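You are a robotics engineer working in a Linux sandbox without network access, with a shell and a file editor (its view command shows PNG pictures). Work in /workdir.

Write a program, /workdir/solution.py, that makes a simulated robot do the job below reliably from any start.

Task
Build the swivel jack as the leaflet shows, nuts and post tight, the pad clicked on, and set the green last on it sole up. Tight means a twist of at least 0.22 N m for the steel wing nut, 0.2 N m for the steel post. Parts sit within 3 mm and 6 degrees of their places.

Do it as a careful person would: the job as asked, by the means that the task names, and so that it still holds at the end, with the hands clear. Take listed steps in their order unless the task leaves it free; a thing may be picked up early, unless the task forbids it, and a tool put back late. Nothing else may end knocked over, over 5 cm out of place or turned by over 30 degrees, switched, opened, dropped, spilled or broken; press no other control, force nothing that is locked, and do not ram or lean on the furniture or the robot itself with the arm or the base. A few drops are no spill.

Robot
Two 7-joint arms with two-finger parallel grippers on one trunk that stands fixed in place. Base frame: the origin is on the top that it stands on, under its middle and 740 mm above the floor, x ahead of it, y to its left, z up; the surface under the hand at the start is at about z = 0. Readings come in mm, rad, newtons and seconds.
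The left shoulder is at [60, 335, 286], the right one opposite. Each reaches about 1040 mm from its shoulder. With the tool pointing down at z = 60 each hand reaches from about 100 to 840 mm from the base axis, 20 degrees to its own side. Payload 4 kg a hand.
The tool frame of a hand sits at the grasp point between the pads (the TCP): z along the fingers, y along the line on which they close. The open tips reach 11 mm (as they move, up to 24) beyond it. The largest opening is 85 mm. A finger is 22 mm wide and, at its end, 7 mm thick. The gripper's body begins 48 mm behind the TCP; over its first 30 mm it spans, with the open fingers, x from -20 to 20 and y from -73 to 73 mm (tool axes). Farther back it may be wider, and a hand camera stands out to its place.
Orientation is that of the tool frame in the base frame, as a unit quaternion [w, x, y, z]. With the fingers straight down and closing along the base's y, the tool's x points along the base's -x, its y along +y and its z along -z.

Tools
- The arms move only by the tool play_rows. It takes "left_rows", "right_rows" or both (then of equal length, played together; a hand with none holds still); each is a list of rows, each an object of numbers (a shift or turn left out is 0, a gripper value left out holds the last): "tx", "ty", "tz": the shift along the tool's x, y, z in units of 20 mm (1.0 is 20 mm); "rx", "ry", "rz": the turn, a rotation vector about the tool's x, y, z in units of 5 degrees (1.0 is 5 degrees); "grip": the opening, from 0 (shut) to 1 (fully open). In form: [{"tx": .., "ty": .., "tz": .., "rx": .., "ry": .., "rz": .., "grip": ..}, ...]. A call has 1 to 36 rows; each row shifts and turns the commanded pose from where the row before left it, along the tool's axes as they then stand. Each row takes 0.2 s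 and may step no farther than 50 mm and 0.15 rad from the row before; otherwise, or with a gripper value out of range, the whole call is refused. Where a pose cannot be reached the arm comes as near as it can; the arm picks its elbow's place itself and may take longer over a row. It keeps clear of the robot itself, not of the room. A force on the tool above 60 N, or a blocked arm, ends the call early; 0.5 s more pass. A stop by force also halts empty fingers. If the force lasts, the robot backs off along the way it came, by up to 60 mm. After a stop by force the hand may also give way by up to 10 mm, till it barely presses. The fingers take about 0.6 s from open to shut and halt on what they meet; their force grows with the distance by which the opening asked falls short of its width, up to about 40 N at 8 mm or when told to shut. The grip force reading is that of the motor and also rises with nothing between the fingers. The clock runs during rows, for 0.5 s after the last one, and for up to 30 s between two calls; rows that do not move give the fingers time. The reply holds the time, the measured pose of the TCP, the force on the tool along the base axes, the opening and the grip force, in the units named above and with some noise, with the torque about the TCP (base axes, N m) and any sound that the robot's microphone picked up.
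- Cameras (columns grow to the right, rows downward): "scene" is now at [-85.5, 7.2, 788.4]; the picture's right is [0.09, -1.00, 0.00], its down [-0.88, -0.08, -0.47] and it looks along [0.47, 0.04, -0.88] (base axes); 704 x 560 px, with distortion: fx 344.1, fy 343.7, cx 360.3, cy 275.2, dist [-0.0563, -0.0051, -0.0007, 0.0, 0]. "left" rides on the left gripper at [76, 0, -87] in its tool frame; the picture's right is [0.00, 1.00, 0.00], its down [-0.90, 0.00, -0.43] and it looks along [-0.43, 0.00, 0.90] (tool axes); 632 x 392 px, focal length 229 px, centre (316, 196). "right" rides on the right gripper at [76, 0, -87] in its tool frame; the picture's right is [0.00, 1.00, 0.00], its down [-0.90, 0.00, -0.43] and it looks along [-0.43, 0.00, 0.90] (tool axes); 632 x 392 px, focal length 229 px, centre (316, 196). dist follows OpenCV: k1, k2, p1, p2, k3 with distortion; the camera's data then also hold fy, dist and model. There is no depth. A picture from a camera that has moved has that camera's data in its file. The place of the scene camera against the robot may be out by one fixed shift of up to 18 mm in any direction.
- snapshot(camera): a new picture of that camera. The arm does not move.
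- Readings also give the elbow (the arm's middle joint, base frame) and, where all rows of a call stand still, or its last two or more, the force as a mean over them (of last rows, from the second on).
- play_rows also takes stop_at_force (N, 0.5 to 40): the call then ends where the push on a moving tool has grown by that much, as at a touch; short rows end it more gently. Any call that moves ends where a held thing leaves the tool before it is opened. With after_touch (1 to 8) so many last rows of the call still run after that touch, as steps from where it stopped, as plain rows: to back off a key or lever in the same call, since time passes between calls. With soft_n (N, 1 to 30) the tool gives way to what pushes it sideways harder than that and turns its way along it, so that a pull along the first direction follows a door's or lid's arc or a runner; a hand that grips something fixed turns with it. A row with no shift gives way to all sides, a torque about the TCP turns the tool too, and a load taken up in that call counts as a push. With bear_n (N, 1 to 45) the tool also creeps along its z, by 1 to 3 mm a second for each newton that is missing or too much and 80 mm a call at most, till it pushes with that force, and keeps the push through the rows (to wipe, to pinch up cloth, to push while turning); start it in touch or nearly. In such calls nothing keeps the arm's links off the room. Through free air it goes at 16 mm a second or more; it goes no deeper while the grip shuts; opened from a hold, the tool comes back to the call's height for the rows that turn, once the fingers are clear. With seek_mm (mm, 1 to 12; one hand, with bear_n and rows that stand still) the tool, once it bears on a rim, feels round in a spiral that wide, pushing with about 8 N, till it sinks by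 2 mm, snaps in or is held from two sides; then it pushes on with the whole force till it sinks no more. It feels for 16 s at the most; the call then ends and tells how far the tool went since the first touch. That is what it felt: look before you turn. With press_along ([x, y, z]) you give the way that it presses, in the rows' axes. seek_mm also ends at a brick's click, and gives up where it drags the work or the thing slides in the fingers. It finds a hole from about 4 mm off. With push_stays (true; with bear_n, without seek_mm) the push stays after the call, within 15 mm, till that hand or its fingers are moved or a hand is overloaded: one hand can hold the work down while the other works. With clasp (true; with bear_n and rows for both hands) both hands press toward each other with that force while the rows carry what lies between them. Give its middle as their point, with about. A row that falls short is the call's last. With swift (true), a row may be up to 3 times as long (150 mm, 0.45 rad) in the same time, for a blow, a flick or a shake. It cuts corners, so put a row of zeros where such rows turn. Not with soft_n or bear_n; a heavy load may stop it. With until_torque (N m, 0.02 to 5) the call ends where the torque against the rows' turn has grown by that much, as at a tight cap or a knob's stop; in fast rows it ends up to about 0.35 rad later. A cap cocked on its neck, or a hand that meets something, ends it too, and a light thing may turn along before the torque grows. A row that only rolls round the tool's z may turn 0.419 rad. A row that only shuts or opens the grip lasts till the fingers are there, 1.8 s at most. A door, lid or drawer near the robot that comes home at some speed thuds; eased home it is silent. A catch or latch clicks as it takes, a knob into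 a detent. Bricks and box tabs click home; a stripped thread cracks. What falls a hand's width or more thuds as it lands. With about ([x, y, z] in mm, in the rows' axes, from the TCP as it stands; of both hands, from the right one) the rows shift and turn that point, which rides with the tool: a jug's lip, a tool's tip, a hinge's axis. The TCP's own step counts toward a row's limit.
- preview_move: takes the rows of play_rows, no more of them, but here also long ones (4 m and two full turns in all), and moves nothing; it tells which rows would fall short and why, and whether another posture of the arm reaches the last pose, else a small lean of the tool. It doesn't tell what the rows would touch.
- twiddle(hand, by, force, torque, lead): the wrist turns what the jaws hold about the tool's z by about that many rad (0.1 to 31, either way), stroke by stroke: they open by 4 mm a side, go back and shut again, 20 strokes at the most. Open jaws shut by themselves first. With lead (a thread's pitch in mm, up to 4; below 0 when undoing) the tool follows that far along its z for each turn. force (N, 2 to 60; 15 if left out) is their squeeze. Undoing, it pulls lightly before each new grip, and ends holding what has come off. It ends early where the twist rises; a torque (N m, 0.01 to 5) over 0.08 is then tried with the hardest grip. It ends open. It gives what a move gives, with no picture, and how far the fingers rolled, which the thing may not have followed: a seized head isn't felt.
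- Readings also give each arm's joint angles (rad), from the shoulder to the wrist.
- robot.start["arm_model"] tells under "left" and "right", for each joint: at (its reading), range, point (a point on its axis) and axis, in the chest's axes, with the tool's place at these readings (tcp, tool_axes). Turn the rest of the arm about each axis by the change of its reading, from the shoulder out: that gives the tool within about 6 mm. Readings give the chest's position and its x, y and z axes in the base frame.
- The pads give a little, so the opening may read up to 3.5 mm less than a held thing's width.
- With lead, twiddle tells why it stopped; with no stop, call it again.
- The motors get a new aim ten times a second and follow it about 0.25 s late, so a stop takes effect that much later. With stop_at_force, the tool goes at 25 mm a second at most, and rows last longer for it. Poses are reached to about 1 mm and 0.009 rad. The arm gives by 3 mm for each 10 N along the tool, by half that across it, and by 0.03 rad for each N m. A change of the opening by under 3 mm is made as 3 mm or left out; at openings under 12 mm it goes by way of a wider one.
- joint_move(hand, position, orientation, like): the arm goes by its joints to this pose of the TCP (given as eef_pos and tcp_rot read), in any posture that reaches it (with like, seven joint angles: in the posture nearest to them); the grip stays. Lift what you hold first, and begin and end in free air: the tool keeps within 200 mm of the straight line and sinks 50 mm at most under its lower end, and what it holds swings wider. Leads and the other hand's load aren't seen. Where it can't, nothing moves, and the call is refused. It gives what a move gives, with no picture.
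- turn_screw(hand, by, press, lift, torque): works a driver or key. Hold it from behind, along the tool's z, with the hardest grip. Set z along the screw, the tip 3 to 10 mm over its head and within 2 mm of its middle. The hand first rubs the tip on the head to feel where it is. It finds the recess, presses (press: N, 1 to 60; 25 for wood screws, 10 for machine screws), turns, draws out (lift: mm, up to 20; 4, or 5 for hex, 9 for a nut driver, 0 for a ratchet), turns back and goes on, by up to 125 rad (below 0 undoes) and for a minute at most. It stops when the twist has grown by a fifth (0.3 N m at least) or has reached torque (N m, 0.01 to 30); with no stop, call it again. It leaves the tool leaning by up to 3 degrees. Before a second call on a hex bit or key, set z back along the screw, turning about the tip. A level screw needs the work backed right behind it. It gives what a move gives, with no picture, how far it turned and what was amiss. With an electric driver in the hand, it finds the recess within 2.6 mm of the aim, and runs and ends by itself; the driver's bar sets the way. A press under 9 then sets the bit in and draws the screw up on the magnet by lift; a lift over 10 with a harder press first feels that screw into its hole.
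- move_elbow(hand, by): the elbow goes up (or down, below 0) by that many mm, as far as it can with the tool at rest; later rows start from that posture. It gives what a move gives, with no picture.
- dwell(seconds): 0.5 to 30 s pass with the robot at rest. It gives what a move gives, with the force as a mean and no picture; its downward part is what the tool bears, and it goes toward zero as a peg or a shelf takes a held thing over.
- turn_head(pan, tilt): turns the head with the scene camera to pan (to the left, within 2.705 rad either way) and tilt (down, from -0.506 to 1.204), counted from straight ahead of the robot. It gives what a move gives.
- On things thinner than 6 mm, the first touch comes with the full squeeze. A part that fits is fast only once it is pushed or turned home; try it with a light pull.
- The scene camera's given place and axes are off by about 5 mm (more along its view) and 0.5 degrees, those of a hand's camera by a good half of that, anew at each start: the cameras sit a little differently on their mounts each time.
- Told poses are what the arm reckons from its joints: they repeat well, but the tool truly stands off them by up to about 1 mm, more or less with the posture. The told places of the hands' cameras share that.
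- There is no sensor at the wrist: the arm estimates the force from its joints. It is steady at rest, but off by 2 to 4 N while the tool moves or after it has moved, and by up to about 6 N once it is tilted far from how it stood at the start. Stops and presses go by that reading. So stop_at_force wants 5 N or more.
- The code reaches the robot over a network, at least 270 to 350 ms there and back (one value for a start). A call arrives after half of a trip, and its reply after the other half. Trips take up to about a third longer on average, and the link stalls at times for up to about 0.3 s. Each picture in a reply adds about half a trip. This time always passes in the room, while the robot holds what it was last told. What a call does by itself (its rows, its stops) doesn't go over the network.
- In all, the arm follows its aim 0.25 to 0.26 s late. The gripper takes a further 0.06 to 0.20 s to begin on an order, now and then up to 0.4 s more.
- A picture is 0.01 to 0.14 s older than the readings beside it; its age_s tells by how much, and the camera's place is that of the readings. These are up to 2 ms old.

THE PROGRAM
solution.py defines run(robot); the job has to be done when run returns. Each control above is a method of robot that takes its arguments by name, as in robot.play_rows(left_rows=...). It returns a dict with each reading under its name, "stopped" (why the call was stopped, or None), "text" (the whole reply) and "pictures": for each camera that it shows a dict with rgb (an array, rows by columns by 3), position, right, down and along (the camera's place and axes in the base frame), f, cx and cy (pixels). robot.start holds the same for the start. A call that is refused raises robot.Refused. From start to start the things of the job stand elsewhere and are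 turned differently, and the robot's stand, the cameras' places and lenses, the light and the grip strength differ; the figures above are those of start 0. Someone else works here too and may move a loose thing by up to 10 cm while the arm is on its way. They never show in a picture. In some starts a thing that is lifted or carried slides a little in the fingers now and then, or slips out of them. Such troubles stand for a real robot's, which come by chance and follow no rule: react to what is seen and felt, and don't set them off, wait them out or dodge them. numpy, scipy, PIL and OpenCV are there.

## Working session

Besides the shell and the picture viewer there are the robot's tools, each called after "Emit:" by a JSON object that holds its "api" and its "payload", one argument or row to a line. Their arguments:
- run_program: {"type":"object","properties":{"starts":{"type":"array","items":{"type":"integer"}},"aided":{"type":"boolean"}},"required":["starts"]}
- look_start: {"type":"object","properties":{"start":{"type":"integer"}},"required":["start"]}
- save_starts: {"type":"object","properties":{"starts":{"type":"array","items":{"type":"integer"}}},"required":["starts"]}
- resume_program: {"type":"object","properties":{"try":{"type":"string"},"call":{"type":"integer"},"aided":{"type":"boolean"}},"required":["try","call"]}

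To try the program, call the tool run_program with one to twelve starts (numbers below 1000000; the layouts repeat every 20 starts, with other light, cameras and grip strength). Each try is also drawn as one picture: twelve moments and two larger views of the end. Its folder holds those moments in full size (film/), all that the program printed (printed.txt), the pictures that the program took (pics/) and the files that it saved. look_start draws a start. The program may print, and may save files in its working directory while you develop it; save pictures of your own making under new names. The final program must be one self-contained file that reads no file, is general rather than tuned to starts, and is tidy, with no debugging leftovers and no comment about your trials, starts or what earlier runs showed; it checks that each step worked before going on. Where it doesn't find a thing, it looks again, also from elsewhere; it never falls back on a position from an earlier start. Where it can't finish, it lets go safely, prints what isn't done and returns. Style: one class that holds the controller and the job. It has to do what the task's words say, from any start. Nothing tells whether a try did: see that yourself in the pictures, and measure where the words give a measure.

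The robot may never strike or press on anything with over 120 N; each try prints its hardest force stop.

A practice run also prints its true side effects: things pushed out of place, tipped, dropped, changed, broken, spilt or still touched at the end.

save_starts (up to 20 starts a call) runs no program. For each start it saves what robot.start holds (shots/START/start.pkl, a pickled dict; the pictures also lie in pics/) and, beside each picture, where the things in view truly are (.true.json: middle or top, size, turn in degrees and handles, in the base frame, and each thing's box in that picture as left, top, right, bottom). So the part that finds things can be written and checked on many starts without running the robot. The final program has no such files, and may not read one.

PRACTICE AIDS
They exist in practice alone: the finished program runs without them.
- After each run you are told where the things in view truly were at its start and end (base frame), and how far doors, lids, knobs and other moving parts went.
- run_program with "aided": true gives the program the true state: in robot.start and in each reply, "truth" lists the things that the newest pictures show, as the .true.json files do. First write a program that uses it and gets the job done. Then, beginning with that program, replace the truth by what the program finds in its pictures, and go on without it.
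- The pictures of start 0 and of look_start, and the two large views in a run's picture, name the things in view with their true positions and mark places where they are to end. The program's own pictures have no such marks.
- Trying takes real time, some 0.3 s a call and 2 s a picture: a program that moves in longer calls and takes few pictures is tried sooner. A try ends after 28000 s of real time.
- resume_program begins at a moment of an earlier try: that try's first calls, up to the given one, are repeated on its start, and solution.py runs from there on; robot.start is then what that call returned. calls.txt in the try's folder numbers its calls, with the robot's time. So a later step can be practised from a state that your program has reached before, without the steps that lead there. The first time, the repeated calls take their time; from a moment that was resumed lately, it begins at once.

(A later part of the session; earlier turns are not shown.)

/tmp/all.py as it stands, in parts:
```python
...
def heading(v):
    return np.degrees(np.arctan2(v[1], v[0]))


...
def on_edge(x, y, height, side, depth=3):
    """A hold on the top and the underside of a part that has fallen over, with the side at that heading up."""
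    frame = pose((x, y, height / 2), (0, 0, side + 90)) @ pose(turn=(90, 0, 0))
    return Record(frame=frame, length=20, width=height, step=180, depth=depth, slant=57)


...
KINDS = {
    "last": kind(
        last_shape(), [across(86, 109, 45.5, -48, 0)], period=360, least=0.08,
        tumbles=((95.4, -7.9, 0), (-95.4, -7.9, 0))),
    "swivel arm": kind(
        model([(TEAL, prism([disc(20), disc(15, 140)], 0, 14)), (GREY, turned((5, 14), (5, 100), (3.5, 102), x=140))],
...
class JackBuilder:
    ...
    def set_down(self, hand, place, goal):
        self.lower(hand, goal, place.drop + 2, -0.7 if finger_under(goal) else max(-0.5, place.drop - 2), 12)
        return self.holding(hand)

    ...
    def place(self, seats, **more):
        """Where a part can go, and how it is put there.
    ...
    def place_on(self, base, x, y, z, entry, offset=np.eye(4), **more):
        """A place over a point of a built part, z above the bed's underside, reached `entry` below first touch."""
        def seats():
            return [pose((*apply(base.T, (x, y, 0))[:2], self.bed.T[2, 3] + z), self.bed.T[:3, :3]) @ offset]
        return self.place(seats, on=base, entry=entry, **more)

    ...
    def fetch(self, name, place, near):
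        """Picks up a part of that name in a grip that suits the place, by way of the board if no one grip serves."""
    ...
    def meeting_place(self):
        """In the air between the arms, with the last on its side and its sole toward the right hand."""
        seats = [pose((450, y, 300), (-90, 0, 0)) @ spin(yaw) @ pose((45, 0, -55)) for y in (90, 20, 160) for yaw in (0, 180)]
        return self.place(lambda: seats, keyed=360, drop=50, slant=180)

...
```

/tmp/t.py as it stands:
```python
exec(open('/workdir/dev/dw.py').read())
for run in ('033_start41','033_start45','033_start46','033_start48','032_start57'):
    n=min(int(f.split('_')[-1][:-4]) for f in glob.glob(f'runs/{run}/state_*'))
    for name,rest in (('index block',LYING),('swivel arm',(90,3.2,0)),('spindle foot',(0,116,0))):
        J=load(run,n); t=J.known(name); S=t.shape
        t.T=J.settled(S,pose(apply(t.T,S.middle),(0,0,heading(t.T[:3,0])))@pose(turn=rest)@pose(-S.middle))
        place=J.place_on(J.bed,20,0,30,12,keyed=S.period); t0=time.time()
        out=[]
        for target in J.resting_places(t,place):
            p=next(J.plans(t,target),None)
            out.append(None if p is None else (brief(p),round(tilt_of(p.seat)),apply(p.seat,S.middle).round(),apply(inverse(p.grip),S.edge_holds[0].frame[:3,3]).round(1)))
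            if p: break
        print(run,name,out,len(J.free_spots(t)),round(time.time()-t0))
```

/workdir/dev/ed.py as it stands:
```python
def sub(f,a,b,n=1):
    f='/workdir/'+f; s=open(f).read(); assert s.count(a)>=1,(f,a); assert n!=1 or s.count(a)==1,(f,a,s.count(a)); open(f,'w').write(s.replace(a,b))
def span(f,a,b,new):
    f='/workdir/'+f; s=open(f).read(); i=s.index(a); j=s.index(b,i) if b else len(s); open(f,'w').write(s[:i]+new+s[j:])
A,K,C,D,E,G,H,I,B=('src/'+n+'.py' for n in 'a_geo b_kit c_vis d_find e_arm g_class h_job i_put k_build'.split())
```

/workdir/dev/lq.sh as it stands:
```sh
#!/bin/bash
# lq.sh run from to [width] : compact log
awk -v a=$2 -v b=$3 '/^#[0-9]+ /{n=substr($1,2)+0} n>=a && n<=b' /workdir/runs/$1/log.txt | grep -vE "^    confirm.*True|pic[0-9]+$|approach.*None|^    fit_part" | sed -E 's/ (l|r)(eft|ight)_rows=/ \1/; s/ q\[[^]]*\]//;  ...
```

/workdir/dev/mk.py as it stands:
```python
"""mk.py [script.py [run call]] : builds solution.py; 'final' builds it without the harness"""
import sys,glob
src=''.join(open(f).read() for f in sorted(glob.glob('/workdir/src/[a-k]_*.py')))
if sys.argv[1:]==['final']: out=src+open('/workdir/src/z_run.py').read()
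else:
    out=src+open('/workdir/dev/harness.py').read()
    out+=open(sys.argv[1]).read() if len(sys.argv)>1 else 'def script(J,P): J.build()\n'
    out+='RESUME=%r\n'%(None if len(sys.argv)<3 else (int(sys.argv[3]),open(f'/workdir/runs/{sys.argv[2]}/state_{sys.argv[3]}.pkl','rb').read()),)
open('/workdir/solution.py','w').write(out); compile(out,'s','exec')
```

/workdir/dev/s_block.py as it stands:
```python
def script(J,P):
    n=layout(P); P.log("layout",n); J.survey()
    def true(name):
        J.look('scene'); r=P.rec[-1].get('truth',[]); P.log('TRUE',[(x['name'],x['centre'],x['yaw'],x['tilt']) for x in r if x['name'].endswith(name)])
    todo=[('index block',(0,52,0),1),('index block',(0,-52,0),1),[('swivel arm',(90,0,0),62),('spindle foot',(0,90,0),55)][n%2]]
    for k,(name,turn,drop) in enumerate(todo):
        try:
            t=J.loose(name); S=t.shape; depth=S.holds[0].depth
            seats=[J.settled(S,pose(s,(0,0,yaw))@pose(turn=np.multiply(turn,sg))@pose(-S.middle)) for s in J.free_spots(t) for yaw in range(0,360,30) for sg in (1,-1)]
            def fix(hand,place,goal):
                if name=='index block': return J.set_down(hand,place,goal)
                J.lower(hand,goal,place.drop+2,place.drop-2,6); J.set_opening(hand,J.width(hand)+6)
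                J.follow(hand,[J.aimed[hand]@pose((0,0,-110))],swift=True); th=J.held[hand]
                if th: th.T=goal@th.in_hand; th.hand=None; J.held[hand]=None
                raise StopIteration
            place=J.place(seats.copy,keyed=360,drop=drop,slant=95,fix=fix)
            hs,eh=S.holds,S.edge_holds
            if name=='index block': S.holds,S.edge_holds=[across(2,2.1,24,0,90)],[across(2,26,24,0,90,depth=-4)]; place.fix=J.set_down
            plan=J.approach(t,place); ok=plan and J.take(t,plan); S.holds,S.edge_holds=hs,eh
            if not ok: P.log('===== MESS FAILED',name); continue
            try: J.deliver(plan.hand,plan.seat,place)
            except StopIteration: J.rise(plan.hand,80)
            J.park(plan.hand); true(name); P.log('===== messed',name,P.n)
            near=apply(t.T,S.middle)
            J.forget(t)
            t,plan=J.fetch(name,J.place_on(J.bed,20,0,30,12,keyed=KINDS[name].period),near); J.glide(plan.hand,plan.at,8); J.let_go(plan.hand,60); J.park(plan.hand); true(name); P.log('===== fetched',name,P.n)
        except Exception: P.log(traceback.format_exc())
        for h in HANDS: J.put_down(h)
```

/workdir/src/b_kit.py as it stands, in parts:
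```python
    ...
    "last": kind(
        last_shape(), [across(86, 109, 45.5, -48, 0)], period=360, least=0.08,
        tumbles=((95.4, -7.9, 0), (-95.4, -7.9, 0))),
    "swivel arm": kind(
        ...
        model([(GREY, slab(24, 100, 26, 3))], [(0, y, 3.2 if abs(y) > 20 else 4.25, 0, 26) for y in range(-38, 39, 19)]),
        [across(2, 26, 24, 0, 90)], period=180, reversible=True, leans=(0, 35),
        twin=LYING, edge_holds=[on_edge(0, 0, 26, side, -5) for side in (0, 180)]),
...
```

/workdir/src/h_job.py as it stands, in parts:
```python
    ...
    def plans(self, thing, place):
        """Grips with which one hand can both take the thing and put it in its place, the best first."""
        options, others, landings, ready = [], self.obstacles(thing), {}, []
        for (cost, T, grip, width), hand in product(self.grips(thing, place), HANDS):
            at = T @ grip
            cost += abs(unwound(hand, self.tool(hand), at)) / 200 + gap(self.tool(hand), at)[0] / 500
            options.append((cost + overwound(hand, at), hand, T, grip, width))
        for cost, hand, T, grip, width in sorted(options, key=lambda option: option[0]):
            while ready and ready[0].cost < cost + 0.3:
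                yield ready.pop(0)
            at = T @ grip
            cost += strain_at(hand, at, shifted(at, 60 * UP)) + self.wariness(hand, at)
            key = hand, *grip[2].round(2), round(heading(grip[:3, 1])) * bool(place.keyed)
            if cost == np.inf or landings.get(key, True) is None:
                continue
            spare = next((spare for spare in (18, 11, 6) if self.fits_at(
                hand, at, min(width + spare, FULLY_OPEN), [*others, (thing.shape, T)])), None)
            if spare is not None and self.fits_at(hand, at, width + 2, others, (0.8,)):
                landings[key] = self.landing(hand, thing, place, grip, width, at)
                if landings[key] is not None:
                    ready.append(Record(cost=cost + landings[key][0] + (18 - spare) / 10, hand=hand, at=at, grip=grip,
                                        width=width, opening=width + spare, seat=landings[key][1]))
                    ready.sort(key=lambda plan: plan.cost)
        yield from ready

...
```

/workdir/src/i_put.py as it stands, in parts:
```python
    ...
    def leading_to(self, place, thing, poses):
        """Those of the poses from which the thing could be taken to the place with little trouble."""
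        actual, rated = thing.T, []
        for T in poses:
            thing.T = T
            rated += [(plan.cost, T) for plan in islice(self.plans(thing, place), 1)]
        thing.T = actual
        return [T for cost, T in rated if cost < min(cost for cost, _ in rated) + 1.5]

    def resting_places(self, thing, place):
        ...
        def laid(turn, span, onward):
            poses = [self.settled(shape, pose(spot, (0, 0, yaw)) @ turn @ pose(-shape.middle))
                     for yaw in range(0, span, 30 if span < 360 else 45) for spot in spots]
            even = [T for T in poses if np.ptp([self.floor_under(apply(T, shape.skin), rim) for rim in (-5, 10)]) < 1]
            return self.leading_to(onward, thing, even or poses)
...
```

```bash
cd /workdir && cat > /tmp/e.py <<'EOF'
exec(open('/workdir/dev/ed.py').read())
sub(H,'key = hand, *grip[2].round(2), round(heading(grip[:3, 1])) * bool(place.keyed)','key = hand, *(grip if place.keyed else grip[2]).round(2).ravel()')
sub(I,'''        return [T for cost, T in rated if cost < min(cost for cost, _ in rated) + 1.5]''','''        slack = 4 if thing.shape.edge_holds else 1.5  # a hand that lies low finds room at few of them
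        return [T for cost, T in rated if cost < min(cost for cost, _ in rated) + slack]''')
sub(K,'leans=(0, 35),','leans=(0, 35, 37),')
sub(I,'for yaw in range(0, span, 30 if span < 360 else 45) for spot in spots]','for yaw in range(0, span, 45 if span * len(spots) > 900 else 30) for spot in spots]')
EOF
python3 /tmp/e.py; python3 /tmp/t.py | cut -c1-150
```

```text
033_start41 index block [None, ('<plan left c8.5 at[191.9 534.5  53.5] lean90 slant12 open44>', 35, array([333., -87.,  28.]), array([ 5. ,  0. , 28.9
033_start41 swivel arm [None, ('<plan left c6.9 at[371.  208.5  50.8] lean90 slant10 open32>', 38, array([441., 230.,  63.]), array([ 0. ,  0. , 21.3]
033_start41 spindle foot [None, ('<plan left c7.6 at[287.5 398.1  62.3] lean90 slant26 open28>', 36, array([288., 467.,  50.]), array([-70. ,   0. ,  
033_start45 index block [None, ('<plan left c8.7 at[202.8 483.8  53.4] lean90 slant12 open44>', 35, array([ 244., -137.,   28.]), array([ 5. ,  0. , 2
033_start45 swivel arm [None, ('<plan left c7.5 at[455.1 232.   51.1] lean90 slant2 open32>', 38, array([439., 236.,  63.]), array([ 0. ,  0. , 21.3])
033_start45 spindle foot [None, ('<plan left c7.8 at[288.  348.9  62.3] lean90 slant26 open28>', 36, array([245., 373.,  50.]), array([-70. ,   0. ,  
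033_start46 index block [None, ('<plan left c7.6 at[452.4 280.6  52.9] lean90 slant0 open44>', 35, array([407., 390.,  28.]), array([ 0. ,  0. , 28.9]
033_start46 swivel arm [None, None, ('<plan left c6.3 at[473.2 128.6  51.1] lean90 slant10 open32>', 44, array([464., 134.,  61.]), array([ 0. ,  0. ,
033_start46 spindle foot [None, ('<plan left c7.5 at[339.3 299.1  62.2] lean90 slant26 open28>', 36, array([317., 369.,  50.]), array([-70. ,   0. ,  
033_start48 index block [None, None, None, ('<plan left c5.6 at[188.  440.9  50.6] lean90 slant24 open44>', 90, array([296., 413.,  24.]), array([-0. 
033_start48 swivel arm [None, ('<plan left c7.8 at[381.9 157.7  51.5] lean90 slant22 open32>', 38, array([451., 180.,  63.]), array([ 5. ,  0. , 21.3]
033_start48 spindle foot [None, ('<plan left c8.3 at[287.9 298.6  62.3] lean90 slant26 open28>', 36, array([304., 367.,  51.]), array([-70. ,   0. ,  
032_start57 index block [None, ('<plan left c8.2 at[203.3 487.5  53.4] lean90 slant12 open44>', 35, array([437., 439.,  28.]), array([ 5. ,  0. , 28.9
032_start57 swivel arm [None, ('<plan left c6.9 at[492.4 167.4  51.3] lean90 slant22 open32>', 38, array([422., 149.,  63.]), array([ 5. ,  0. , 21.3]
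032_start57 spindle foot [None, ('<plan left c7.4 at[338.5 349.2  62.2] lean90 slant26 open28>', 36, array([407., 419.,  50.]), array([-70. ,   0. ,  
```

```bash
cd /workdir && cat > /tmp/e.py <<'EOF'
exec(open('/workdir/dev/ed.py').read())
sub(K,'''period=360, least=0.08,
        tumbles=((95.4, -7.9, 0), (-95.4, -7.9, 0))),''','''period=360, least=0.08, leans=(0, 28, 34),
        tumbles=((95.4, -7.9, 0), (-95.4, -7.9, 0)), edge_holds=[on_edge(24, 0, 52, side, 0) for side in (90, -90)]),''')
sub('dev/s_block.py',"todo=[('index block',(0,52,0),1),('index block',(0,-52,0),1),[('swivel arm',(90,0,0),62),('spindle foot',(0,90,0),55)][n%2]]","todo=[('index block',(0,52,0),1),('last',(55,0,0),6)]")
sub('dev/s_block.py',"if name=='index block': return J.set_down(hand,place,goal)","if name in('index block','last'): return J.set_down(hand,place,goal)")
sub('dev/s_block.py',"J.fetch(name,J.place_on(J.bed,20,0,30,12,keyed=KINDS[name].period),near)","J.fetch(name,J.meeting_place() if name=='last' else J.place_on(J.bed,20,0,30,12,keyed=KINDS[name].period),near)")
EOF
python3 /tmp/e.py; sed -i "s/for name,rest in .*/for name,rest in (('last',(95.4,-7.9,0)),('last',(-95.4,-7.9,0))):/; s/place=J.place_on(J.bed,20,0,30,12,keyed=S.period)/place=J.meeting_place()/" /tmp/t.py;  python3 /tmp/t.py | cut -c1-190; python3 dev/mk.py dev/s_block.py
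```

```text
033_start41 last [None, ('<plan left c8.5 at[498.4 534.1  69.5] lean90 slant7 open70>', 28, array([480., 493.,  77.]), array([ 0. ,  0. , 20.7]))] 1 1
033_start41 last [None, ('<plan left c8.3 at[487.  487.2  69.5] lean90 slant7 open70>', 28, array([479., 539.,  76.]), array([ 0. , -0. , 20.7]))] 1 1
033_start45 last [None, ('<plan left c8.0 at[379.  519.1  69.5] lean90 slant7 open70>', 28, array([428., 484.,  77.]), array([ 0. ,  0. , 20.7]))] 1 1
033_start45 last [None, ('<plan left c8.3 at[425.6 531.1  69.4] lean90 slant9 open70>', 28, array([409., 473.,  76.]), array([-0. ,  0. , 20.7]))] 1 1
033_start46 last [None, ('<plan left c8.1 at[498.7 495.4  69.4] lean90 slant7 open70>', 28, array([530., 444.,  77.]), array([ 0. ,  0. , 20.7]))] 1 1
033_start46 last [None, ('<plan left c8.5 at[546.4 487.9  69.4] lean90 slant7 open70>', 28, array([521., 442.,  76.]), array([ 0. , -0. , 20.7]))] 1 1
033_start48 last [None, ('<plan left c8.1 at[442.9 539.7  69.5] lean90 slant7 open70>', 28, array([474., 492.,  77.]), array([ 0. ,  0. , 20.7]))] 1 1
033_start48 last [None, ('<plan left c8.6 at[485.4 516.8  69.5] lean90 slant7 open70>', 28, array([463., 529.,  75.]), array([ 0. , -0. , 20.7]))] 1 1
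032_start57 last [None, ('<plan left c8.9 at[591.5 499.6  68.6] lean90 slant18 open70>', 28, array([557., 472.,  77.]), array([ 0. ,  0. , 20.7]))] 1 1
032_start57 last [None, ('<plan left c8.6 at[559.  463.1  69.4] lean90 slant7 open70>', 28, array([574., 477.,  75.]), array([ 0. ,  0. , 20.7]))] 1 1
```

Emit:
{"api": "run_program", "payload": {
  "starts": [45,41,46,48],
  "aided": true
}}

```text
start 45: the program ran to its end; ended at 1057 s after 550 calls; force stops 0; side effects: none; picture: runs/035_start45/film.png
truly, at the start (base frame, mm): spindle foot middle [253.0, 358.0, 40.0], turned -90.0 degrees; steel washer middle [223.0, 535.0, 22.0], turned -90.0 degrees; steel washer middle [273.0, 535.0, 22.0], turned -90.0 degrees; index block middle [202.0, 483.0, 25.0], turned -77.0 degrees; brass bearing ring middle [223.0, -224.0, 16.0], turned -76.0 degrees; swivel arm middle [412.0, 219.0, 63.0], turned -71.0 degrees; black collar middle [128.0, -82.0, 4.0], turned -153.0 degrees; brass last pin middle [438.0, -27.0, 33.0], turned -90.0 degrees; red index pin middle [395.0, 27.0, 21.0], turned 122.0 degrees; long toe sleeve middle [407.0, 80.0, 41.0], turned -92.0 degrees; yellow spacer middle [292.0, -224.0, 17.0], turned -34.0 degrees; yellow spacer middle [251.0, -4.0, 17.0], turned 40.0 degrees; toe saddle middle [441.0, -272.0, 16.0], turned -171.0 degrees; green last middle [406.0, 499.0, 66.0], turned 100.0 degrees; steel wing nut middle [132.0, 22.0, 9.0], turned 178.0 degrees; steel wing nut middle [206.0, -60.0, 21.0], turned 149.0 degrees
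truly, at the end (base frame, mm): spindle foot middle [253.0, 358.0, 40.0], turned -90.0 degrees; steel washer middle [223.0, 535.0, 22.0], turned -90.0 degrees; steel washer middle [273.0, 535.0, 22.0], turned -90.0 degrees; index block middle [235.0, -136.0, 25.0], turned 1.0 degrees; brass bearing ring middle [223.0, -224.0, 16.0], turned -76.0 degrees; swivel arm middle [412.0, 219.0, 63.0], turned -71.0 degrees; black collar middle [128.0, -82.0, 4.0], turned -153.0 degrees; red index pin middle [396.0, 26.0, 21.0], turned 122.0 degrees; long toe sleeve middle [407.0, 80.0, 41.0], turned -92.0 degrees; yellow spacer middle [292.0, -224.0, 17.0], turned -34.0 degrees; yellow spacer middle [251.0, -4.0, 17.0], turned 40.0 degrees; toe saddle middle [441.0, -272.0, 16.0], turned -170.0 degrees; green last middle [338.0, 486.0, 45.0], turned 30.0 degrees; steel wing nut middle [132.0, 22.0, 9.0], turned 178.0 degrees; steel wing nut middle [203.0, -59.0, 20.0], turned 149.0 degrees; steel post middle [117.0, 73.0, 14.0], turned 159.0 degrees

start 41: the program ran to its end; ended at 1318 s after 632 calls; force stops 0; side effects: none; picture: runs/035_start41/film.png
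truly, at the start (base frame, mm): spindle foot middle [253.0, 408.0, 40.0], turned -90.0 degrees; steel washer middle [223.0, 585.0, 22.0], turned -90.0 degrees; steel washer middle [273.0, 585.0, 22.0], turned -90.0 degrees; index block middle [191.0, 535.0, 25.0], turned 109.0 degrees; brass bearing ring middle [189.0, -191.0, 16.0], turned 155.0 degrees; swivel arm middle [415.0, 213.0, 63.0], turned 93.0 degrees; black collar middle [171.0, -39.0, 16.0], turned -178.0 degrees; brass last pin middle [438.0, 23.0, 33.0], turned -90.0 degrees; red index pin middle [384.0, -153.0, 21.0], turned 61.0 degrees; long toe sleeve middle [404.0, -23.0, 41.0], turned 28.0 degrees; yellow spacer middle [253.0, -52.0, 17.0], turned -32.0 degrees; yellow spacer middle [20.0, 110.0, 5.0], turned -37.0 degrees; toe saddle middle [416.0, -83.0, 23.0], turned 39.0 degrees; green last middle [469.0, 516.0, 66.0], turned -14.0 degrees; steel wing nut middle [288.0, -167.0, 21.0], turned 27.0 degrees; steel wing nut middle [309.0, -3.0, 21.0], turned -1.0 degrees
truly, at the end (base frame, mm): spindle foot middle [253.0, 408.0, 40.0], turned -90.0 degrees; steel washer middle [225.0, 589.0, 22.0], turned -88.0 degrees; steel washer middle [273.0, 585.0, 22.0], turned -90.0 degrees; index block middle [381.0, 364.0, 25.0], turned -60.0 degrees; brass bearing ring middle [189.0, -191.0, 16.0], turned 155.0 degrees; swivel arm middle [415.0, 213.0, 63.0], turned 93.0 degrees; black collar middle [171.0, -39.0, 16.0], turned -178.0 degrees; red index pin middle [383.0, -155.0, 21.0], turned 61.0 degrees; long toe sleeve middle [404.0, -23.0, 41.0], turned 28.0 degrees; yellow spacer middle [253.0, -52.0, 17.0], turned -32.0 degrees; yellow spacer middle [20.0, 110.0, 5.0], turned -37.0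 degrees; toe saddle middle [416.0, -83.0, 23.0], turned 39.0 degrees; green last middle [411.0, 592.0, 45.0], turned -15.0 degrees; steel wing nut middle [286.0, -169.0, 20.0], turned 27.0 degrees; steel wing nut middle [306.0, -3.0, 20.0], turned -1.0 degrees; steel post middle [256.0, 17.0, 26.0], turned -29.0 degrees

start 46: the program ran to its end; ended at 1256 s after 606 calls; force stops 0; side effects: none; picture: runs/035_start46/film.png
truly, at the start (base frame, mm): spindle foot middle [303.0, 308.0, 40.0], turned -90.0 degrees; steel washer middle [273.0, 485.0, 22.0], turned -90.0 degrees; steel washer middle [323.0, 485.0, 22.0], turned -90.0 degrees; index block middle [452.0, 281.0, 25.0], turned -102.0 degrees; brass bearing ring middle [119.0, -194.0, 4.0], turned 24.0 degrees; swivel arm middle [428.0, 133.0, 63.0], turned -99.0 degrees; black collar middle [334.0, -95.0, 16.0], turned 118.0 degrees; brass last pin middle [488.0, -77.0, 33.0], turned -90.0 degrees; red index pin middle [461.0, -268.0, 21.0], turned 82.0 degrees; long toe sleeve middle [419.0, -166.0, 41.0], turned -69.0 degrees; yellow spacer middle [273.0, -94.0, 17.0], turned 101.0 degrees; yellow spacer middle [107.0, 37.0, 5.0], turned 67.0 degrees; toe saddle middle [436.0, -87.0, 23.0], turned -27.0 degrees; green last middle [518.0, 468.0, 66.0], turned 81.0 degrees; steel wing nut middle [200.0, 21.0, 9.0], turned -45.0 degrees; steel wing nut middle [339.0, -274.0, 21.0], turned -58.0 degrees
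truly, at the end (base frame, mm): spindle foot middle [303.0, 308.0, 40.0], turned -90.0 degrees; steel washer middle [273.0, 485.0, 22.0], turned -90.0 degrees; steel washer middle [323.0, 485.0, 22.0], turned -90.0 degrees; index block middle [407.0, 377.0, 25.0], turned 91.0 degrees; brass bearing ring middle [119.0, -194.0, 4.0], turned 24.0 degrees; swivel arm middle [428.0, 133.0, 63.0], turned -99.0 degrees; black collar middle [334.0, -95.0, 16.0], turned 118.0 degrees; brass last pin middle [488.0, -77.0, 33.0], turned -90.0 degrees; red index pin middle [461.0, -266.0, 21.0], turned 82.0 degrees; long toe sleeve middle [419.0, -166.0, 41.0], turned -69.0 degrees; yellow spacer middle [273.0, -94.0, 17.0], turned 101.0 degrees; yellow spacer middle [107.0, 37.0, 5.0], turned 67.0 degrees; toe saddle middle [436.0, -87.0, 23.0], turned -27.0 degrees; green last middle [467.0, 562.0, 38.0], turned -25.0 degrees; steel wing nut middle [200.0, 21.0, 9.0], turned -45.0 degrees; steel wing nut middle [337.0, -272.0, 20.0], turned -58.0 degrees

start 48: the program ran to its end; ended at 1141 s after 542 calls; force stops 0; side effects: none; picture: runs/035_start48/film.png
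truly, at the start (base frame, mm): spindle foot middle [253.0, 308.0, 40.0], turned -90.0 degrees; steel washer middle [273.0, 485.0, 22.0], turned -90.0 degrees; index block middle [176.0, 440.0, 25.0], turned 102.0 degrees; brass bearing ring middle [15.0, -203.0, 4.0], turned 137.0 degrees; swivel arm middle [420.0, 179.0, 63.0], turned 116.0 degrees; black collar middle [158.0, -75.0, 11.0], turned -78.0 degrees; brass last pin middle [438.0, -77.0, 33.0], turned -90.0 degrees; red index pin middle [371.0, 24.0, 21.0], turned -78.0 degrees; long toe sleeve middle [420.0, -290.0, 41.0], turned -41.0 degrees; yellow spacer middle [254.0, -301.0, 17.0], turned -91.0 degrees; yellow spacer middle [294.0, -176.0, 17.0], turned 151.0 degrees; toe saddle middle [473.0, -221.0, 23.0], turned 16.0 degrees; green last middle [453.0, 507.0, 66.0], turned 62.0 degrees; steel wing nut middle [123.0, -11.0, 9.0], turned 61.0 degrees; steel wing nut middle [185.0, -150.0, 21.0], turned -175.0 degrees; steel post middle [304.0, -57.0, 26.0], turned 77.0 degrees
truly, at the end (base frame, mm): spindle foot middle [253.0, 308.0, 40.0], turned -90.0 degrees; steel washer middle [223.0, 485.0, 22.0], turned -90.0 degrees; steel washer middle [273.0, 485.0, 22.0], turned -90.0 degrees; index block middle [176.0, 440.0, 25.0], turned 102.0 degrees; brass bearing ring middle [15.0, -203.0, 4.0], turned 137.0 degrees; swivel arm middle [420.0, 179.0, 63.0], turned 116.0 degrees; black collar middle [158.0, -75.0, 11.0], turned -78.0 degrees; red index pin middle [371.0, 25.0, 21.0], turned -78.0 degrees; long toe sleeve middle [420.0, -290.0, 41.0], turned -41.0 degrees; yellow spacer middle [254.0, -301.0, 17.0], turned -91.0 degrees; yellow spacer middle [294.0, -176.0, 17.0], turned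 151.0 degrees; toe saddle middle [473.0, -221.0, 23.0], turned 16.0 degrees; green last middle [526.0, 406.0, 32.0], turned 106.0 degrees; steel wing nut middle [123.0, -11.0, 9.0], turned 61.0 degrees; steel wing nut middle [181.0, -151.0, 20.0], turned -175.0 degrees; steel post middle [304.0, -57.0, 26.0], turned 77.0 degrees
```

```bash
cd /workdir && for r in runs/035_*; do echo == $r; grep -E "=====|TRUE|lower h|Error|take.*False|shift|put_down|held last" $r/log.txt | cut -c1-170; done
```

```text
== runs/035_start41
===== survey  done at call 47 t 74.0
    lower h=1.3 of 3 off(tool) [-0.1  0.6]
TRUE [('index block', [184.0, 543.0, 24.0], -7.0, 90)]
===== messed index block 66
    lower h=3.7 of 5 off(tool) [-1.   3.3]
    take <index block [391.3 374.9  34.3 -52.7  74.6  35.1] s0.33> <plan left c7.5 at[407.7 379.5  61. ] lean90 slant23 open44> -> False 
    lower h=3.0 of 5 off(tool) [-0.8 -2.4]
TRUE [('index block', [382.0, 364.0, 25.0], -60.0, 0)]
===== fetched index block 210
    held last w45.1 in_hand [47.9 -0.6 50.1] seems [-0.4 -0.   0.3] turn 0.1
    lower h=0.7 of 8 off(tool) [-0.1 -0.7]
TRUE [('green last', [468.0, 495.0, 44.0], -3.0, 95)]
===== messed last 228
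    take <last [470.5 549.1  49.7  95.5  -6.3   1.4] s0.24> <plan left c7.1 at[491.3 519.9  69.5] lean90 slant7 open70> -> False 
    take <last [470.8 556.1  49.1  96.3  -2.8  -4.1] s0.20> <plan left c8.5 at[497.3 526.   65.8] lean90 slant14 open70> -> False 
    shift <last [470.8 556.1  49.1  96.3  -2.8  -4.1] s0.20> -> None 
    take <last [464.4 561.3  49.6  95.4  -8.2  -0.3] s0.19> <plan left c7.8 at[479.8 531.8  68.7] lean90 slant18 open70> -> False 
    take <last [460.9 567.9  49.6  95.3  -8.9  -0.9] s0.26> <plan left c8.7 at[484.4 537.2  69.4] lean90 slant9 open70> -> False 
    shift <last [460.9 567.9  49.6  95.3  -8.9  -0.9] s0.26> -> None 
    take <last [458.9 573.4  49.7  95.3  -9.4  -1.4] s0.22> <plan left c7.8 at[477.7 542.9  69.5] lean90 slant7 open70> -> False 
    take <last [456.6 578.7  49.7  95.2  -9.8  -1.8] s0.21> <plan left c8.4 at[483.7 547.2  68.4] lean90 slant20 open70> -> False 
    shift <last [456.6 578.7  49.7  95.2  -9.8  -1.8] s0.21> -> None 
    take <last [455.  582.8  49.7  95.2 -10.4  -2.3] s0.26> <plan left c9.3 at[469.  552.6  68.7] lean90 slant18 open70> -> False 
    take <last [451.3 589.6  49.7  95.1 -11.1  -2.8] s0.24> <plan left c8.4 at[469.1 558.5  69.5] lean90 slant7 open70> -> False 
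    shift <last [451.3 589.6  49.7  95.1 -11.1  -2.8] s0.24> -> None 
    take <last [447.7 595.7  49.7  95.  -11.6  -3.4] s0.23> <plan left c8.1 at[464.4 564.4  70.1] lean90 slant9 open70> -> False 
    take <last [443.4 602.6  49.7  95.  -12.2  -3.9] s0.23> <plan left c9.3 at[456.3 571.9  68.7] lean90 slant18 open70> -> False 
    shift <last [443.4 602.6  49.7  95.  -12.2  -3.9] s0.23> -> None 
    take <last [439.8 609.9  49.6  94.9 -13.2  -4.7] s0.22> <plan left c8.8 at[452.1 578.9  68.7] lean90 slant18 open70> -> False 
    take <last [435.5 616.   49.7  94.8 -13.7  -5.2] s0.26> <plan left c8.3 at[455.8 583.   69.4] lean90 slant9 open70> -> False 
    shift <last [435.5 616.   49.7  94.8 -13.7  -5.2] s0.26> -> None 
    take <last [433.8 622.3  49.7  94.7 -14.2  -5.8] s0.23> <plan left c7.9 at[453.2 589.2  70.1] lean90 slant20 open70> -> False 
    take <last [430.  629.8  49.7  94.6 -15.   -6.5] s0.23> <plan left c7.2 at[445.1 597.3  69.5] lean90 slant7 open70> -> False 
    shift <last [430.  629.8  49.7  94.6 -15.   -6.5] s0.23> -> None 
    take <last [427.7 636.2  49.6  94.6 -15.6  -7. ] s0.22> <plan left c8.2 at[438.4 604.6  68.7] lean90 slant18 open70> -> False 
    take <last [425.8 642.6  49.6  94.5 -16.   -7.3] s0.20> <plan left c8.0 at[432.4 612.1  67. ] lean90 slant29 open70> -> False 
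    shift <last [425.8 642.6  49.6  94.5 -16.   -7.3] s0.20> -> None 
    t,plan=J.fetch(name,J.meeting_place() if name=='last' else J.place_on(J.bed,20,0,30,12,keyed=KINDS[name].period),near); J.glide(plan.hand,plan.at,8); J.let_go(plan.ha
    raise RuntimeError(f"the {name} could not be picked up")
RuntimeError: the last could not be picked up
== runs/035_start45
===== survey  done at call 47 t 71.8
    lower h=0.7 of 3 off(tool) [ 0.3 -0.5]
TRUE [('index block', [208.0, 474.0, 24.0], -12.0, 90)]
===== messed index block 79
    lower h=3.1 of 5 off(tool) [-0.  -2.5]
TRUE [('index block', [236.0, -136.0, 25.0], 1.0, 180)]
===== fetched index block 117
    held last w45.2 in_hand [47.1 -0.6 50.4] seems [ 0.1 -0.  -0.2] turn 0.2
    lower h=-0.2 of 8 off(tool) [ 0.2 -0.1]
TRUE [('green last', [416.0, 480.0, 45.0], 29.0, 95)]
===== messed last 135
    take <last [389.5 527.9  49.7  94.6  21.1  26. ] s0.27> <plan left c7.0 at[422.7 514.5  69.5] lean90 slant7 open70> -> False 
    take <last [382.8 530.8  49.7  94.6  20.7  25.6] s0.26> <plan left c7.5 at[423.3 521.5  68.4] lean90 slant20 open70> -> False 
    shift <last [382.8 530.8  49.7  94.6  20.7  25.6] s0.26> -> None 
    take <last [378.9 533.   49.6  94.7  20.5  25.5] s0.25> <plan left c8.5 at[408.3 517.3  68.7] lean90 slant18 open70> -> False 
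    take <last [371.4 535.8  49.7  94.7  20.2  25.3] s0.29> <plan left c9.4 at[411.9 526.1  68.4] lean90 slant20 open70> -> False 
    shift <last [371.4 535.8  49.7  94.7  20.2  25.3] s0.29> -> None 
    take <last [366.3 537.9  49.7  94.7  20.   25.1] s0.27> <plan left c8.9 at[399.2 523.8  69.5] lean90 slant7 open70> -> False 
    take <last [360.2 541.2  49.7  94.8  19.7  24.8] s0.27> <plan left c9.4 at[396.9 529.   69.4] lean90 slant9 open70> -> False 
    shift <last [360.2 541.2  49.7  94.8  19.7  24.8] s0.27> -> None 
    take <last [354.7 544.2  49.7  94.8  19.4  24.5] s0.25> <plan left c9.3 at[383.7 527.8  68.7] lean90 slant18 open70> -> False 
    take <last [347.7 547.6  49.7  94.9  18.9  24. ] s0.30> <plan left c10.0 at[387.9 536.8  68.4] lean90 slant20 open70> -> False 
    shift <last [347.7 547.6  49.7  94.9  18.9  24. ] s0.30> -> None 
    take <last [344.  549.3  49.6  94.9  18.8  24. ] s0.25> <plan left c9.5 at[372.8 532.6  68.7] lean90 slant18 open70> -> False 
    take <last [337.4 546.8  49.7  94.8  19.4  24.5] s0.28> <plan left c9.1 at[369.6 532.   70.1] lean90 slant9 open70> -> False 
    shift <last [337.4 546.8  49.7  94.8  19.4  24.5] s0.28> -> None 
    take <last [332.7 544.9  50.8  94.7  20.   25.1] s0.27> <plan left c10.8 at[369.  532.6  71.2] lean90 slant20 open70> -> False 
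    take <last [329.5 543.7  49.7  94.7  20.3  25.3] s0.28> <plan left c11.0 at[362.  529.5  70. ] lean90 slant9 open70> -> False 
    shift <last [329.5 543.7  49.7  94.7  20.3  25.3] s0.28> -> None 
    take <last [324.9 541.1  49.7  94.7  20.3  25.4] s0.25> <plan left c10.2 at[354.2 525.2  68.7] lean90 slant18 open70> -> False 
    take <last [318.6 537.8  49.6  94.6  20.7  25.7] s0.26> <plan left c10.9 at[348.  522.2  68.7] lean90 slant18 open70> -> False 
    shift <last [318.6 537.8  49.6  94.6  20.7  25.7] s0.26> -> None 
    take <last [314.  535.2  51.1  94.6  21.1  26.1] s0.29> <plan left c11.7 at[346.7 521.6  71.5] lean90 slant9 open70> -> False 
    take <last [312.5 534.6  49.7  94.6  20.9  25.9] s0.25> <plan left c12.2 at[342.  519.2  68.8] lean90 slant18 open70> -> False 
    shift <last [312.5 534.6  49.7  94.6  20.9  25.9] s0.25> -> None 
    t,plan=J.fetch(name,J.meeting_place() if name=='last' else J.place_on(J.bed,20,0,30,12,keyed=KINDS[name].period),near); J.glide(plan.hand,plan.at,8); J.let_go(plan.ha
    raise RuntimeError(f"the {name} could not be picked up")
RuntimeError: the last could not be picked up
== runs/035_start46
===== survey  done at call 46 t 72.7
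    lower h=2.8 of 3 off(tool) [-0.6 -2.2]
TRUE [('index block', [405.0, 371.0, 24.0], -15.0, 90)]
===== messed index block 64
    lower h=2.4 of 5 off(tool) [-0.1 -1.8]
    lower h=3.4 of 5 off(tool) [-0.3 -2.7]
    lower h=3.6 of 5 off(tool) [ 0.5 -2.7]
TRUE [('index block', [407.0, 377.0, 25.0], 91.0, 180)]
===== fetched index block 147
    held last w45.5 in_hand [47.9 -0.3 49.5] seems [-0.1 -0.   0. ] turn 0.1
    lower h=-0.4 of 8 off(tool) [-0.2  0. ]
TRUE [('green last', [518.0, 447.0, 44.0], -3.0, 95)]
===== messed last 165
    take <last [521.2 501.   49.5  95.5  -6.2   1.5] s0.22> <plan left c7.1 at[542.1 471.9  69.4] lean90 slant7 open70> -> False 
    take <last [518.7 506.1  49.5  95.5  -6.7   1.1] s0.18> <plan left c8.4 at[531.  477.4  66.9] lean90 slant29 open70> -> False 
    shift <last [518.7 506.1  49.5  95.5  -6.7   1.1] s0.18> -> None 
    take <last [518.3 511.6  48.5  94.8  -4.1  -3. ] s0.19> <plan left c9.1 at[544.2 481.8  66.7] lean90 slant12 open70> -> False 
    take <last [515.1 516.3  49.5  95.3  -8.5  -0.6] s0.21> <plan left c8.4 at[530.4 486.7  68.5] lean90 slant18 open70> -> False 
    shift <last [515.1 516.3  49.5  95.3  -8.5  -0.6] s0.21> -> None 
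    take <last [512.6 521.5  49.5  95.3  -9.4  -1.4] s0.18> <plan left c9.3 at[544.6 489.8  66.7] lean90 slant20 open70> -> False 
    take <last [510.9 524.5  49.5  95.1 -11.2  -3. ] s0.22> <plan left c9.0 at[528.6 493.4  69.4] lean90 slant7 open70> -> False 
    shift <last [510.9 524.5  49.5  95.1 -11.2  -3. ] s0.22> -> None 
    take <last [509.1 529.7  49.5  95.  -11.9  -3.7] s0.23> <plan left c10.1 at[530.6 497.6  69.3] lean90 slant9 open70> -> False 
    take <last [508.4 533.6  49.5  94.9 -12.8  -4.4] s0.21> <plan left c9.4 at[520.9 502.8  68.6] lean90 slant18 open70> -> False 
    shift <last [508.4 533.6  49.5  94.9 -12.8  -4.4] s0.21> -> None 
    take <last [506.2 539.9  49.5  94.8 -13.8  -5.4] s0.19> <plan left c9.4 at[525.9 506.9  69.9] lean90 slant20 open70> -> False 
    take <last [503.3 547.7  49.5  94.4 -16.7  -7.9] s0.18> <plan left c8.8 at[509.4 517.2  66.9] lean90 slant29 open70> -> False 
    shift <last [503.3 547.7  49.5  94.4 -16.7  -7.9] s0.18> -> None 
    take <last [501.3 554.8  49.5  94.3 -17.4  -8.6] s0.24> <plan left c8.3 at[514.8 521.6  69.4] lean90 slant7 open70> -> False 
    take <last [500.1 561.9  49.5  94.  -18.6  -9.8] s0.20> <plan left c7.5 at[508.7 529.7  68.6] lean90 slant18 open70> -> False 
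    shift <last [500.1 561.9  49.5  94.  -18.6  -9.8] s0.20> -> None 
    take <last [495.6 586.5  35.6  83.9 -14.3  -7.5] s0.25> <plan left c7.2 at[511.1 557.8  60.5] lean90 slant7 open70> -> False 
    take <last [494.4 592.8  36.1  85.2 -15.8 -10.3] s0.24> <plan left c7.8 at[516.8 560.1  58.8] lean90 slant20 open70> -> False 
    shift <last [494.4 592.8  36.1  85.2 -15.8 -10.3] s0.24> -> None 
    take <last [492.6 599.3  36.4  87.  -18.9 -12.2] s0.24> <plan left c7.4 at[500.8 569.1  58.7] lean90 slant17 open70> -> False 
    take <last [489.8 606.6  36.6  86.  -21.5 -13.9] s0.23> <plan left c7.7 at[504.2 573.   60.1] lean90 slant7 open70> -> False 
    shift <last [489.8 606.6  36.6  86.  -21.5 -13.9] s0.23> -> None 
    t,plan=J.fetch(name,J.meeting_place() if name=='last' else J.place_on(J.bed,20,0,30,12,keyed=KINDS[name].period),near); J.glide(plan.hand,plan.at,8); J.let_go(plan.ha
    raise RuntimeError(f"the {name} could not be picked up")
RuntimeError: the last could not be picked up
== runs/035_start48
===== survey  done at call 53 t 101.3
===== MESS FAILED index block
    held last w45.2 in_hand [46.1 -0.2 49.8] seems [-0.3  0.   0.2] turn 0.1
    lower h=0.6 of 8 off(tool) [-0.1  1.1]
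TRUE [('green last', [444.0, 513.0, 43.0], 60.0, 95)]
===== messed last 112
    take <last [490.7 485.2  49.7 -83.6 -52.4  41.1] s0.27> <plan left c7.6 at[477.8 518.6  69.6] lean90 slant7 open70> -> False 
    take <last [494.1 478.8  49.7 -83.2 -53.3  41.9] s0.28> <plan left c8.0 at[484.8 519.3  68.4] lean90 slant20 open70> -> False 
    shift <last [494.1 478.8  49.7 -83.2 -53.3  41.9] s0.28> -> None 
    take <last [497.4 472.   49.6 -82.6 -54.4  42.9] s0.22> <plan left c8.7 at[481.2 501.4  69.4] lean90 slant29 open70> -> False 
    take <last [501.  466.6  49.6 -82.2 -55.3  43.8] s0.28> <plan left c8.0 at[487.9 503.   69.4] lean90 slant9 open70> -> False 
    shift <last [501.  466.6  49.6 -82.2 -55.3  43.8] s0.28> -> None 
    take <last [505.5 459.9  49.7 -81.7 -56.4  44.8] s0.26> <plan left c8.2 at[489.6 492.   69.6] lean90 slant7 open70> -> False 
    held last w54.0 in_hand [-20.3 -28.5  34.7] seems [-0.8  0.3  0.1] turn 0.2
    take <last [509.  454.5  49.7 -80.9 -58.   46.3] s0.21> <plan left c8.7 at[497.2 497.4  66.6] lean90 slant32 open70> -> False 
    put_down left -> None 
    take <last [515.6 447.1  44.9 -79.4 -62.8  59.9] s0.20> <plan left c7.9 at[492.7 472.5  62.3] lean90 slant11 open70> -> False 
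    shift <last [515.6 447.1  44.9 -79.4 -62.8  59.9] s0.20> -> None 
    take <last [520.1 443.7  46.  -82.7 -65.3  60.9] s0.32> <plan left c8.4 at[497.1 477.6  60.4] lean90 slant18 open70> -> False 
    take <last [530.8 440.4  37.8 -66.3 -65.1  67.2] s0.32> <plan left c7.4 at[507.7 464.9  61. ] lean90 slant4 open70> -> False 
    shift <last [530.8 440.4  37.8 -66.3 -65.1  67.2] s0.32> -> None 
    take <last [537.6 440.4  37.6 -65.1 -69.3  68.9] s0.27> <plan left c7.5 at[512.2 467.3  60.3] lean90 slant10 open70> -> False 
    take <last [545.4 437.3  35.6 -61.1 -69.4  70.6] s0.31> <plan left c7.8 at[519.8 466.9  59.1] lean90 slant20 open70> -> False 
    shift <last [545.4 437.3  35.6 -61.1 -69.4  70.6] s0.31> -> None 
    take <last [552.6 433.9  35.9 -60.5 -71.9  70.9] s0.25> <plan left c9.2 at[526.7 449.6  59.4] lean90 slant17 open70> -> False 
    take <last [559.  431.2  36.2 -61.8 -73.4  70.7] s0.23> <plan left c8.1 at[531.9 451.2  59.6] lean90 slant5 open70> -> False 
    shift <last [559.  431.2  36.2 -61.8 -73.4  70.7] s0.23> -> None 
    take <last [568.  447.4  54.6 -77.2 -80.4  66.4] s0.12> <plan left c9.0 at[536.7 474.2  68.3] lean90 slant18 open70> -> False 
    take <last [573.1 422.1  37.  -58.9 -78.5  77. ] s0.24> <plan left c8.7 at[541.3 447.6  58.9] lean90 slant9 open70> -> False 
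    shift <last [573.1 422.1  37.  -58.9 -78.5  77. ] s0.24> -> None 
    take <last [578.3 420.9  37.6 -60.8 -87.   73.9] s0.14> <plan left c8.7 at[546.5 430.8  56.6] lean90 slant18 open70> -> False 
    t,plan=J.fetch(name,J.meeting_place() if name=='last' else J.place_on(J.bed,20,0,30,12,keyed=KINDS[name].period),near); J.glide(plan.hand,plan.at,8); J.let_go(plan.ha
    raise RuntimeError(f"the {name} could not be picked up")
RuntimeError: the last could not be picked up
```

```bash
cd /workdir; dev/lq.sh 035_start45 136 185 130 | grep -v "spot\|confirm" | head -50; for r in 035_start46 035_start41; do echo == $r; dev/lq.sh $r 66 210 150 | grep -B2 -A2 "lower h\|take.*False" | grep -v "^--\|set_down" ; done | cut -c1-140
```

```text
#137 t258 l5 p[351.1,443.1,255.7] F[-0.7,2.8,-0.6] Mz0.09 w84.8 
#140 t262 l4 p[423.7,514.7,133.3] F[0.7,0.2,0.5] Mz-0.04 w84.8 
 approach <last [389.5 527.9 49.7 94.6 21.1 26. ] s0.27> . -> <plan left c7.0 at[422.7 514.5 69.5] lean90 slant7 open70> 
#143 t268 l14 sf=9 p[422.6,514.5,70.0] F[1.3,-1.1,1.3] Mz0.14 w70.0 
#144 t269 l1 p[422.8,514.7,71.1] F[0.6,0.4,2.8] Mz0.06 w60.0 
#145 t271 l1 p[423.0,514.8,70.0] F[1.3,1.1,0.4] Mz0.13 w70.4 
 shun left [422.7 514.5 69.5 -167.4 -44.3 -4.6] -> None 
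#146 t272 l3 p[422.1,514.9,130.4] F[1.1,0.1,-2.2] Mz-0.04 w70.4 
 take -> False 
#148 t274 l4 p[361.1,424.5,256.0] F[0.1,1.7,-0.9] Mz0.16 w85.2 
#151 t281 l7 p[422.8,522.1,132.8] F[-1.3,-1.5,1.7] Mz0.03 w85.2 
 approach <last [382.8 530.8 49.7 94.6 20.7 25.6] s0.26> . -> <plan left c7.5 at[423.3 521.5 68.4] lean90 slant20 open70> 
#154 t286 l14 sf=9 p[424.4,521.3,68.1] F[0.1,-0.4,1.9] Mz0.04 w70.4 
#155 t288 l1 p[424.6,521.7,69.9] F[1.1,-2.7,3.2] Mz-0.12 w58.5 
#156 t290 l1 p[424.5,521.5,68.6] F[1.0,-1.0,0.9] Mz-0.05 w70.0 
 shun left [423.3 521.5 68.4 -170.5 -46.2 31.3] -> None 
#157 t291 l4 p[424.6,521.4,128.7] F[1.1,-1.5,0.0] Mz-0.09 w70.0 
 take -> False 
 shift <last [382.8 530.8 49.7 94.6 20.7 25.6] s0.26> -> None 
#159 t294 l7 p[353.3,428.4,256.5] F[1.2,2.1,0.2] Mz0.11 w84.8 
#162 t299 l4 p[408.5,517.5,132.8] F[0.8,-0.3,0.0] Mz0.14 w84.8 
 approach <last [378.9 533. 49.6 94.7 20.5 25.5] s0.25> . -> <plan left c8.5 at[408.3 517.3 68.7] lean90 slant18 open70> 
#165 t304 l15 sf=9 p[408.4,516.5,67.8] F[1.0,-0.3,1.5] Mz0.29 w70.0 
#166 t306 l1 p[408.9,517.0,68.9] F[0.7,-0.5,4.2] Mz0.27 w60.9 
#167 t307 l1 p[408.6,517.2,67.7] F[0.5,1.5,0.4] Mz0.17 w70.4 
 shun left [408.3 517.3 68.7 -163.8 -41.3 -21.9] -> None 
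#168 t308 l4 p[408.6,516.3,128.6] F[0.0,1.5,-3.2] Mz-0.2 w70.4 
 take -> False 
#170 t311 l5 p[327.5,413.3,204.8] F[0.6,2.2,-0.9] Mz-0.14 w85.2 
#173 t315 l9 p[336.9,465.5,204.3] F[-0.2,0.5,1.4] Mz-0.02 w85.2 
#176 t317 l5 p[269.1,491.1,218.5] F[0.9,-0.7,0.4] Mz-0.16 w85.2 
#178.1 preview_move {'left_rows': 15} left hand would fall short: row 4,5,6,7,8 (row 4: joint 1 at its end (1 is at the shoulder);
#179.0 preview_move {'left_rows': 16} left hand would fall short: row 5,6,7,8,9 (row 5: joint 1 at its end (1 is at the shoulder);
#181 t324 l16 p[429.3,743.9,329.8] F[1.4,1.1,-0.5] Mz0.0 w85.2 
#182 t328 joint_move hand=left p[428.4,744.1,330.1] F[0.4,1.0,-2.6] Mz0.01 w85.2 
 untwist left 2.30 -> True 
#184 t332 l16 p[218.2,412.3,218.7] F[-0.2,0.0,1.8] Mz0.08 w85.2 
== 035_start46
#81 t164 l3 p[405.5,366.2,53.9] F[-1.2,-0.6,-0.4] Mz-0.16 w26.0 
#82 t166 l7 sf=12 p[405.4,365.6,48.7] F[0.0,-1.0,8.3] Mz0.14 w26.0 
 lower h=2.4 of 5 off(tool) [-0.1 -1.8]
#83 t168 l1 p[405.3,365.5,48.7] F[0.5,-0.4,1.4] Mz0.13 w31.3 
#102 t200 l3 p[406.3,366.5,53.6] F[-1.3,-0.1,-0.5] Mz0.02 w26.5 
#103 t202 l7 sf=12 p[405.9,366.0,48.7] F[-2.0,-1.0,9.9] Mz0.16 w26.5 
 lower h=3.4 of 5 off(tool) [-0.3 -2.7]
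#104 t205 l1 p[405.9,365.8,48.7] F[-1.8,-0.3,0.3] Mz-0.01 w31.3 
#126 t238 l3 p[406.4,366.8,53.0] F[-0.6,-0.6,-1.6] Mz0.06 w26.5 
#127 t241 l7 sf=12 p[407.5,366.0,48.6] F[-3.5,-1.3,9.0] Mz0.03 w26.5 
 lower h=3.6 of 5 off(tool) [0.5 -2.7]
#128 t242 l1 p[407.5,366.0,48.6] F[-1.0,0.6,0.6] Mz0.01 w31.5 
#158 t298 l3 p[471.5,425.7,110.1] F[-1.5,0.0,-3.1] Mz-0.01 w45.5 
#159 t300 l7 sf=12 p[471.4,426.7,99.0] F[-0.4,-0.6,-1.5] Mz0.17 w45.5 
 lower h=-0.4 of 8 off(tool) [-0.2 0. ]
#160 t302 l1 p[471.1,426.7,97.7] F[-0.9,-1.1,0.0] Mz0.06 w51.3 
 shun left [542.1 471.9 69.4 -174.2 4.5 -7.4] -> None 
#176 t332 l3 p[540.7,471.5,129.4] F[-0.3,0.8,-0.3] Mz0.07 w70.4 
 take -> False 
#178 t335 l8 p[461.9,391.7,256.4] F[-0.1,0.3,-0.2] Mz0.0 w85.1 
 spot -> None <last [518.8 505.9 49.5 95.5 -6.8 1. ] s0.27>
 shun left [531. 477.4 66.9 -169.6 7.1 -43.7] -> None 
#190 t358 l3 p[531.1,477.6,126.6] F[0.1,0.2,0.5] Mz0.12 w70.4 
 take -> False 
 shift <last [518.7 506.1 49.5 95.5 -6.7 1.1] s0.18> -> None 
#192 t362 l13 p[459.7,397.7,256.2] F[-0.6,-0.5,-0.1] Mz0.15 w85.1 
 shun left [544.2 481.8 66.7 -173.7 5.9 17.2] -> None 
#201 t383 l3 p[544.0,481.4,125.1] F[0.6,0.5,0.4] Mz0.17 w69.9 
 take -> False 
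#203 t386 l5 p[378.7,363.2,203.9] F[0.3,0.1,0.4] Mz0.29 w84.9 
#206 t390 l9 p[387.7,414.4,204.4] F[0.4,-0.1,-1.0] Mz0.31 w84.9 
== 035_start41
#96 t193 l3 p[376.9,348.5,56.9] F[-0.8,-4.1,-2.2] Mz0.22 w26.0 
#97 t195 l7 sf=12 p[377.4,348.8,52.5] F[0.8,-3.3,7.2] Mz-0.07 w26.0 
 lower h=3.7 of 5 off(tool) [-1. 3.3]
#98 t197 l1 p[377.2,348.7,52.4] F[-0.1,-2.7,-1.8] Mz0.15 w30.8 
 shun left [407.7 379.5 61. -163.1 47.2 33.1] -> None 
#119 t244 l3 p[407.2,379.4,122.6] F[-1.6,-0.8,-1.4] Mz-0.19 w44.5 
 take -> False 
#121 t248 l10 p[328.3,461.3,204.7] F[-0.6,-1.9,1.2] Mz0.04 w85.1 
#124 t252 l9 p[336.9,512.2,205.3] F[-1.3,-2.2,-0.4] Mz-0.09 w85.1 
#186 t384 l3 p[376.7,375.3,53.2] F[-3.8,-2.4,0.2] Mz0.38 w26.3 
#187 t387 l7 sf=12 p[377.2,376.3,48.3] F[-2.3,-0.2,10.9] Mz0.24 w26.3 
 lower h=3.0 of 5 off(tool) [-0.8 -2.4]
#188 t389 l1 p[377.0,376.6,48.2] F[-2.4,-1.1,2.3] Mz0.24 w31.6 
```

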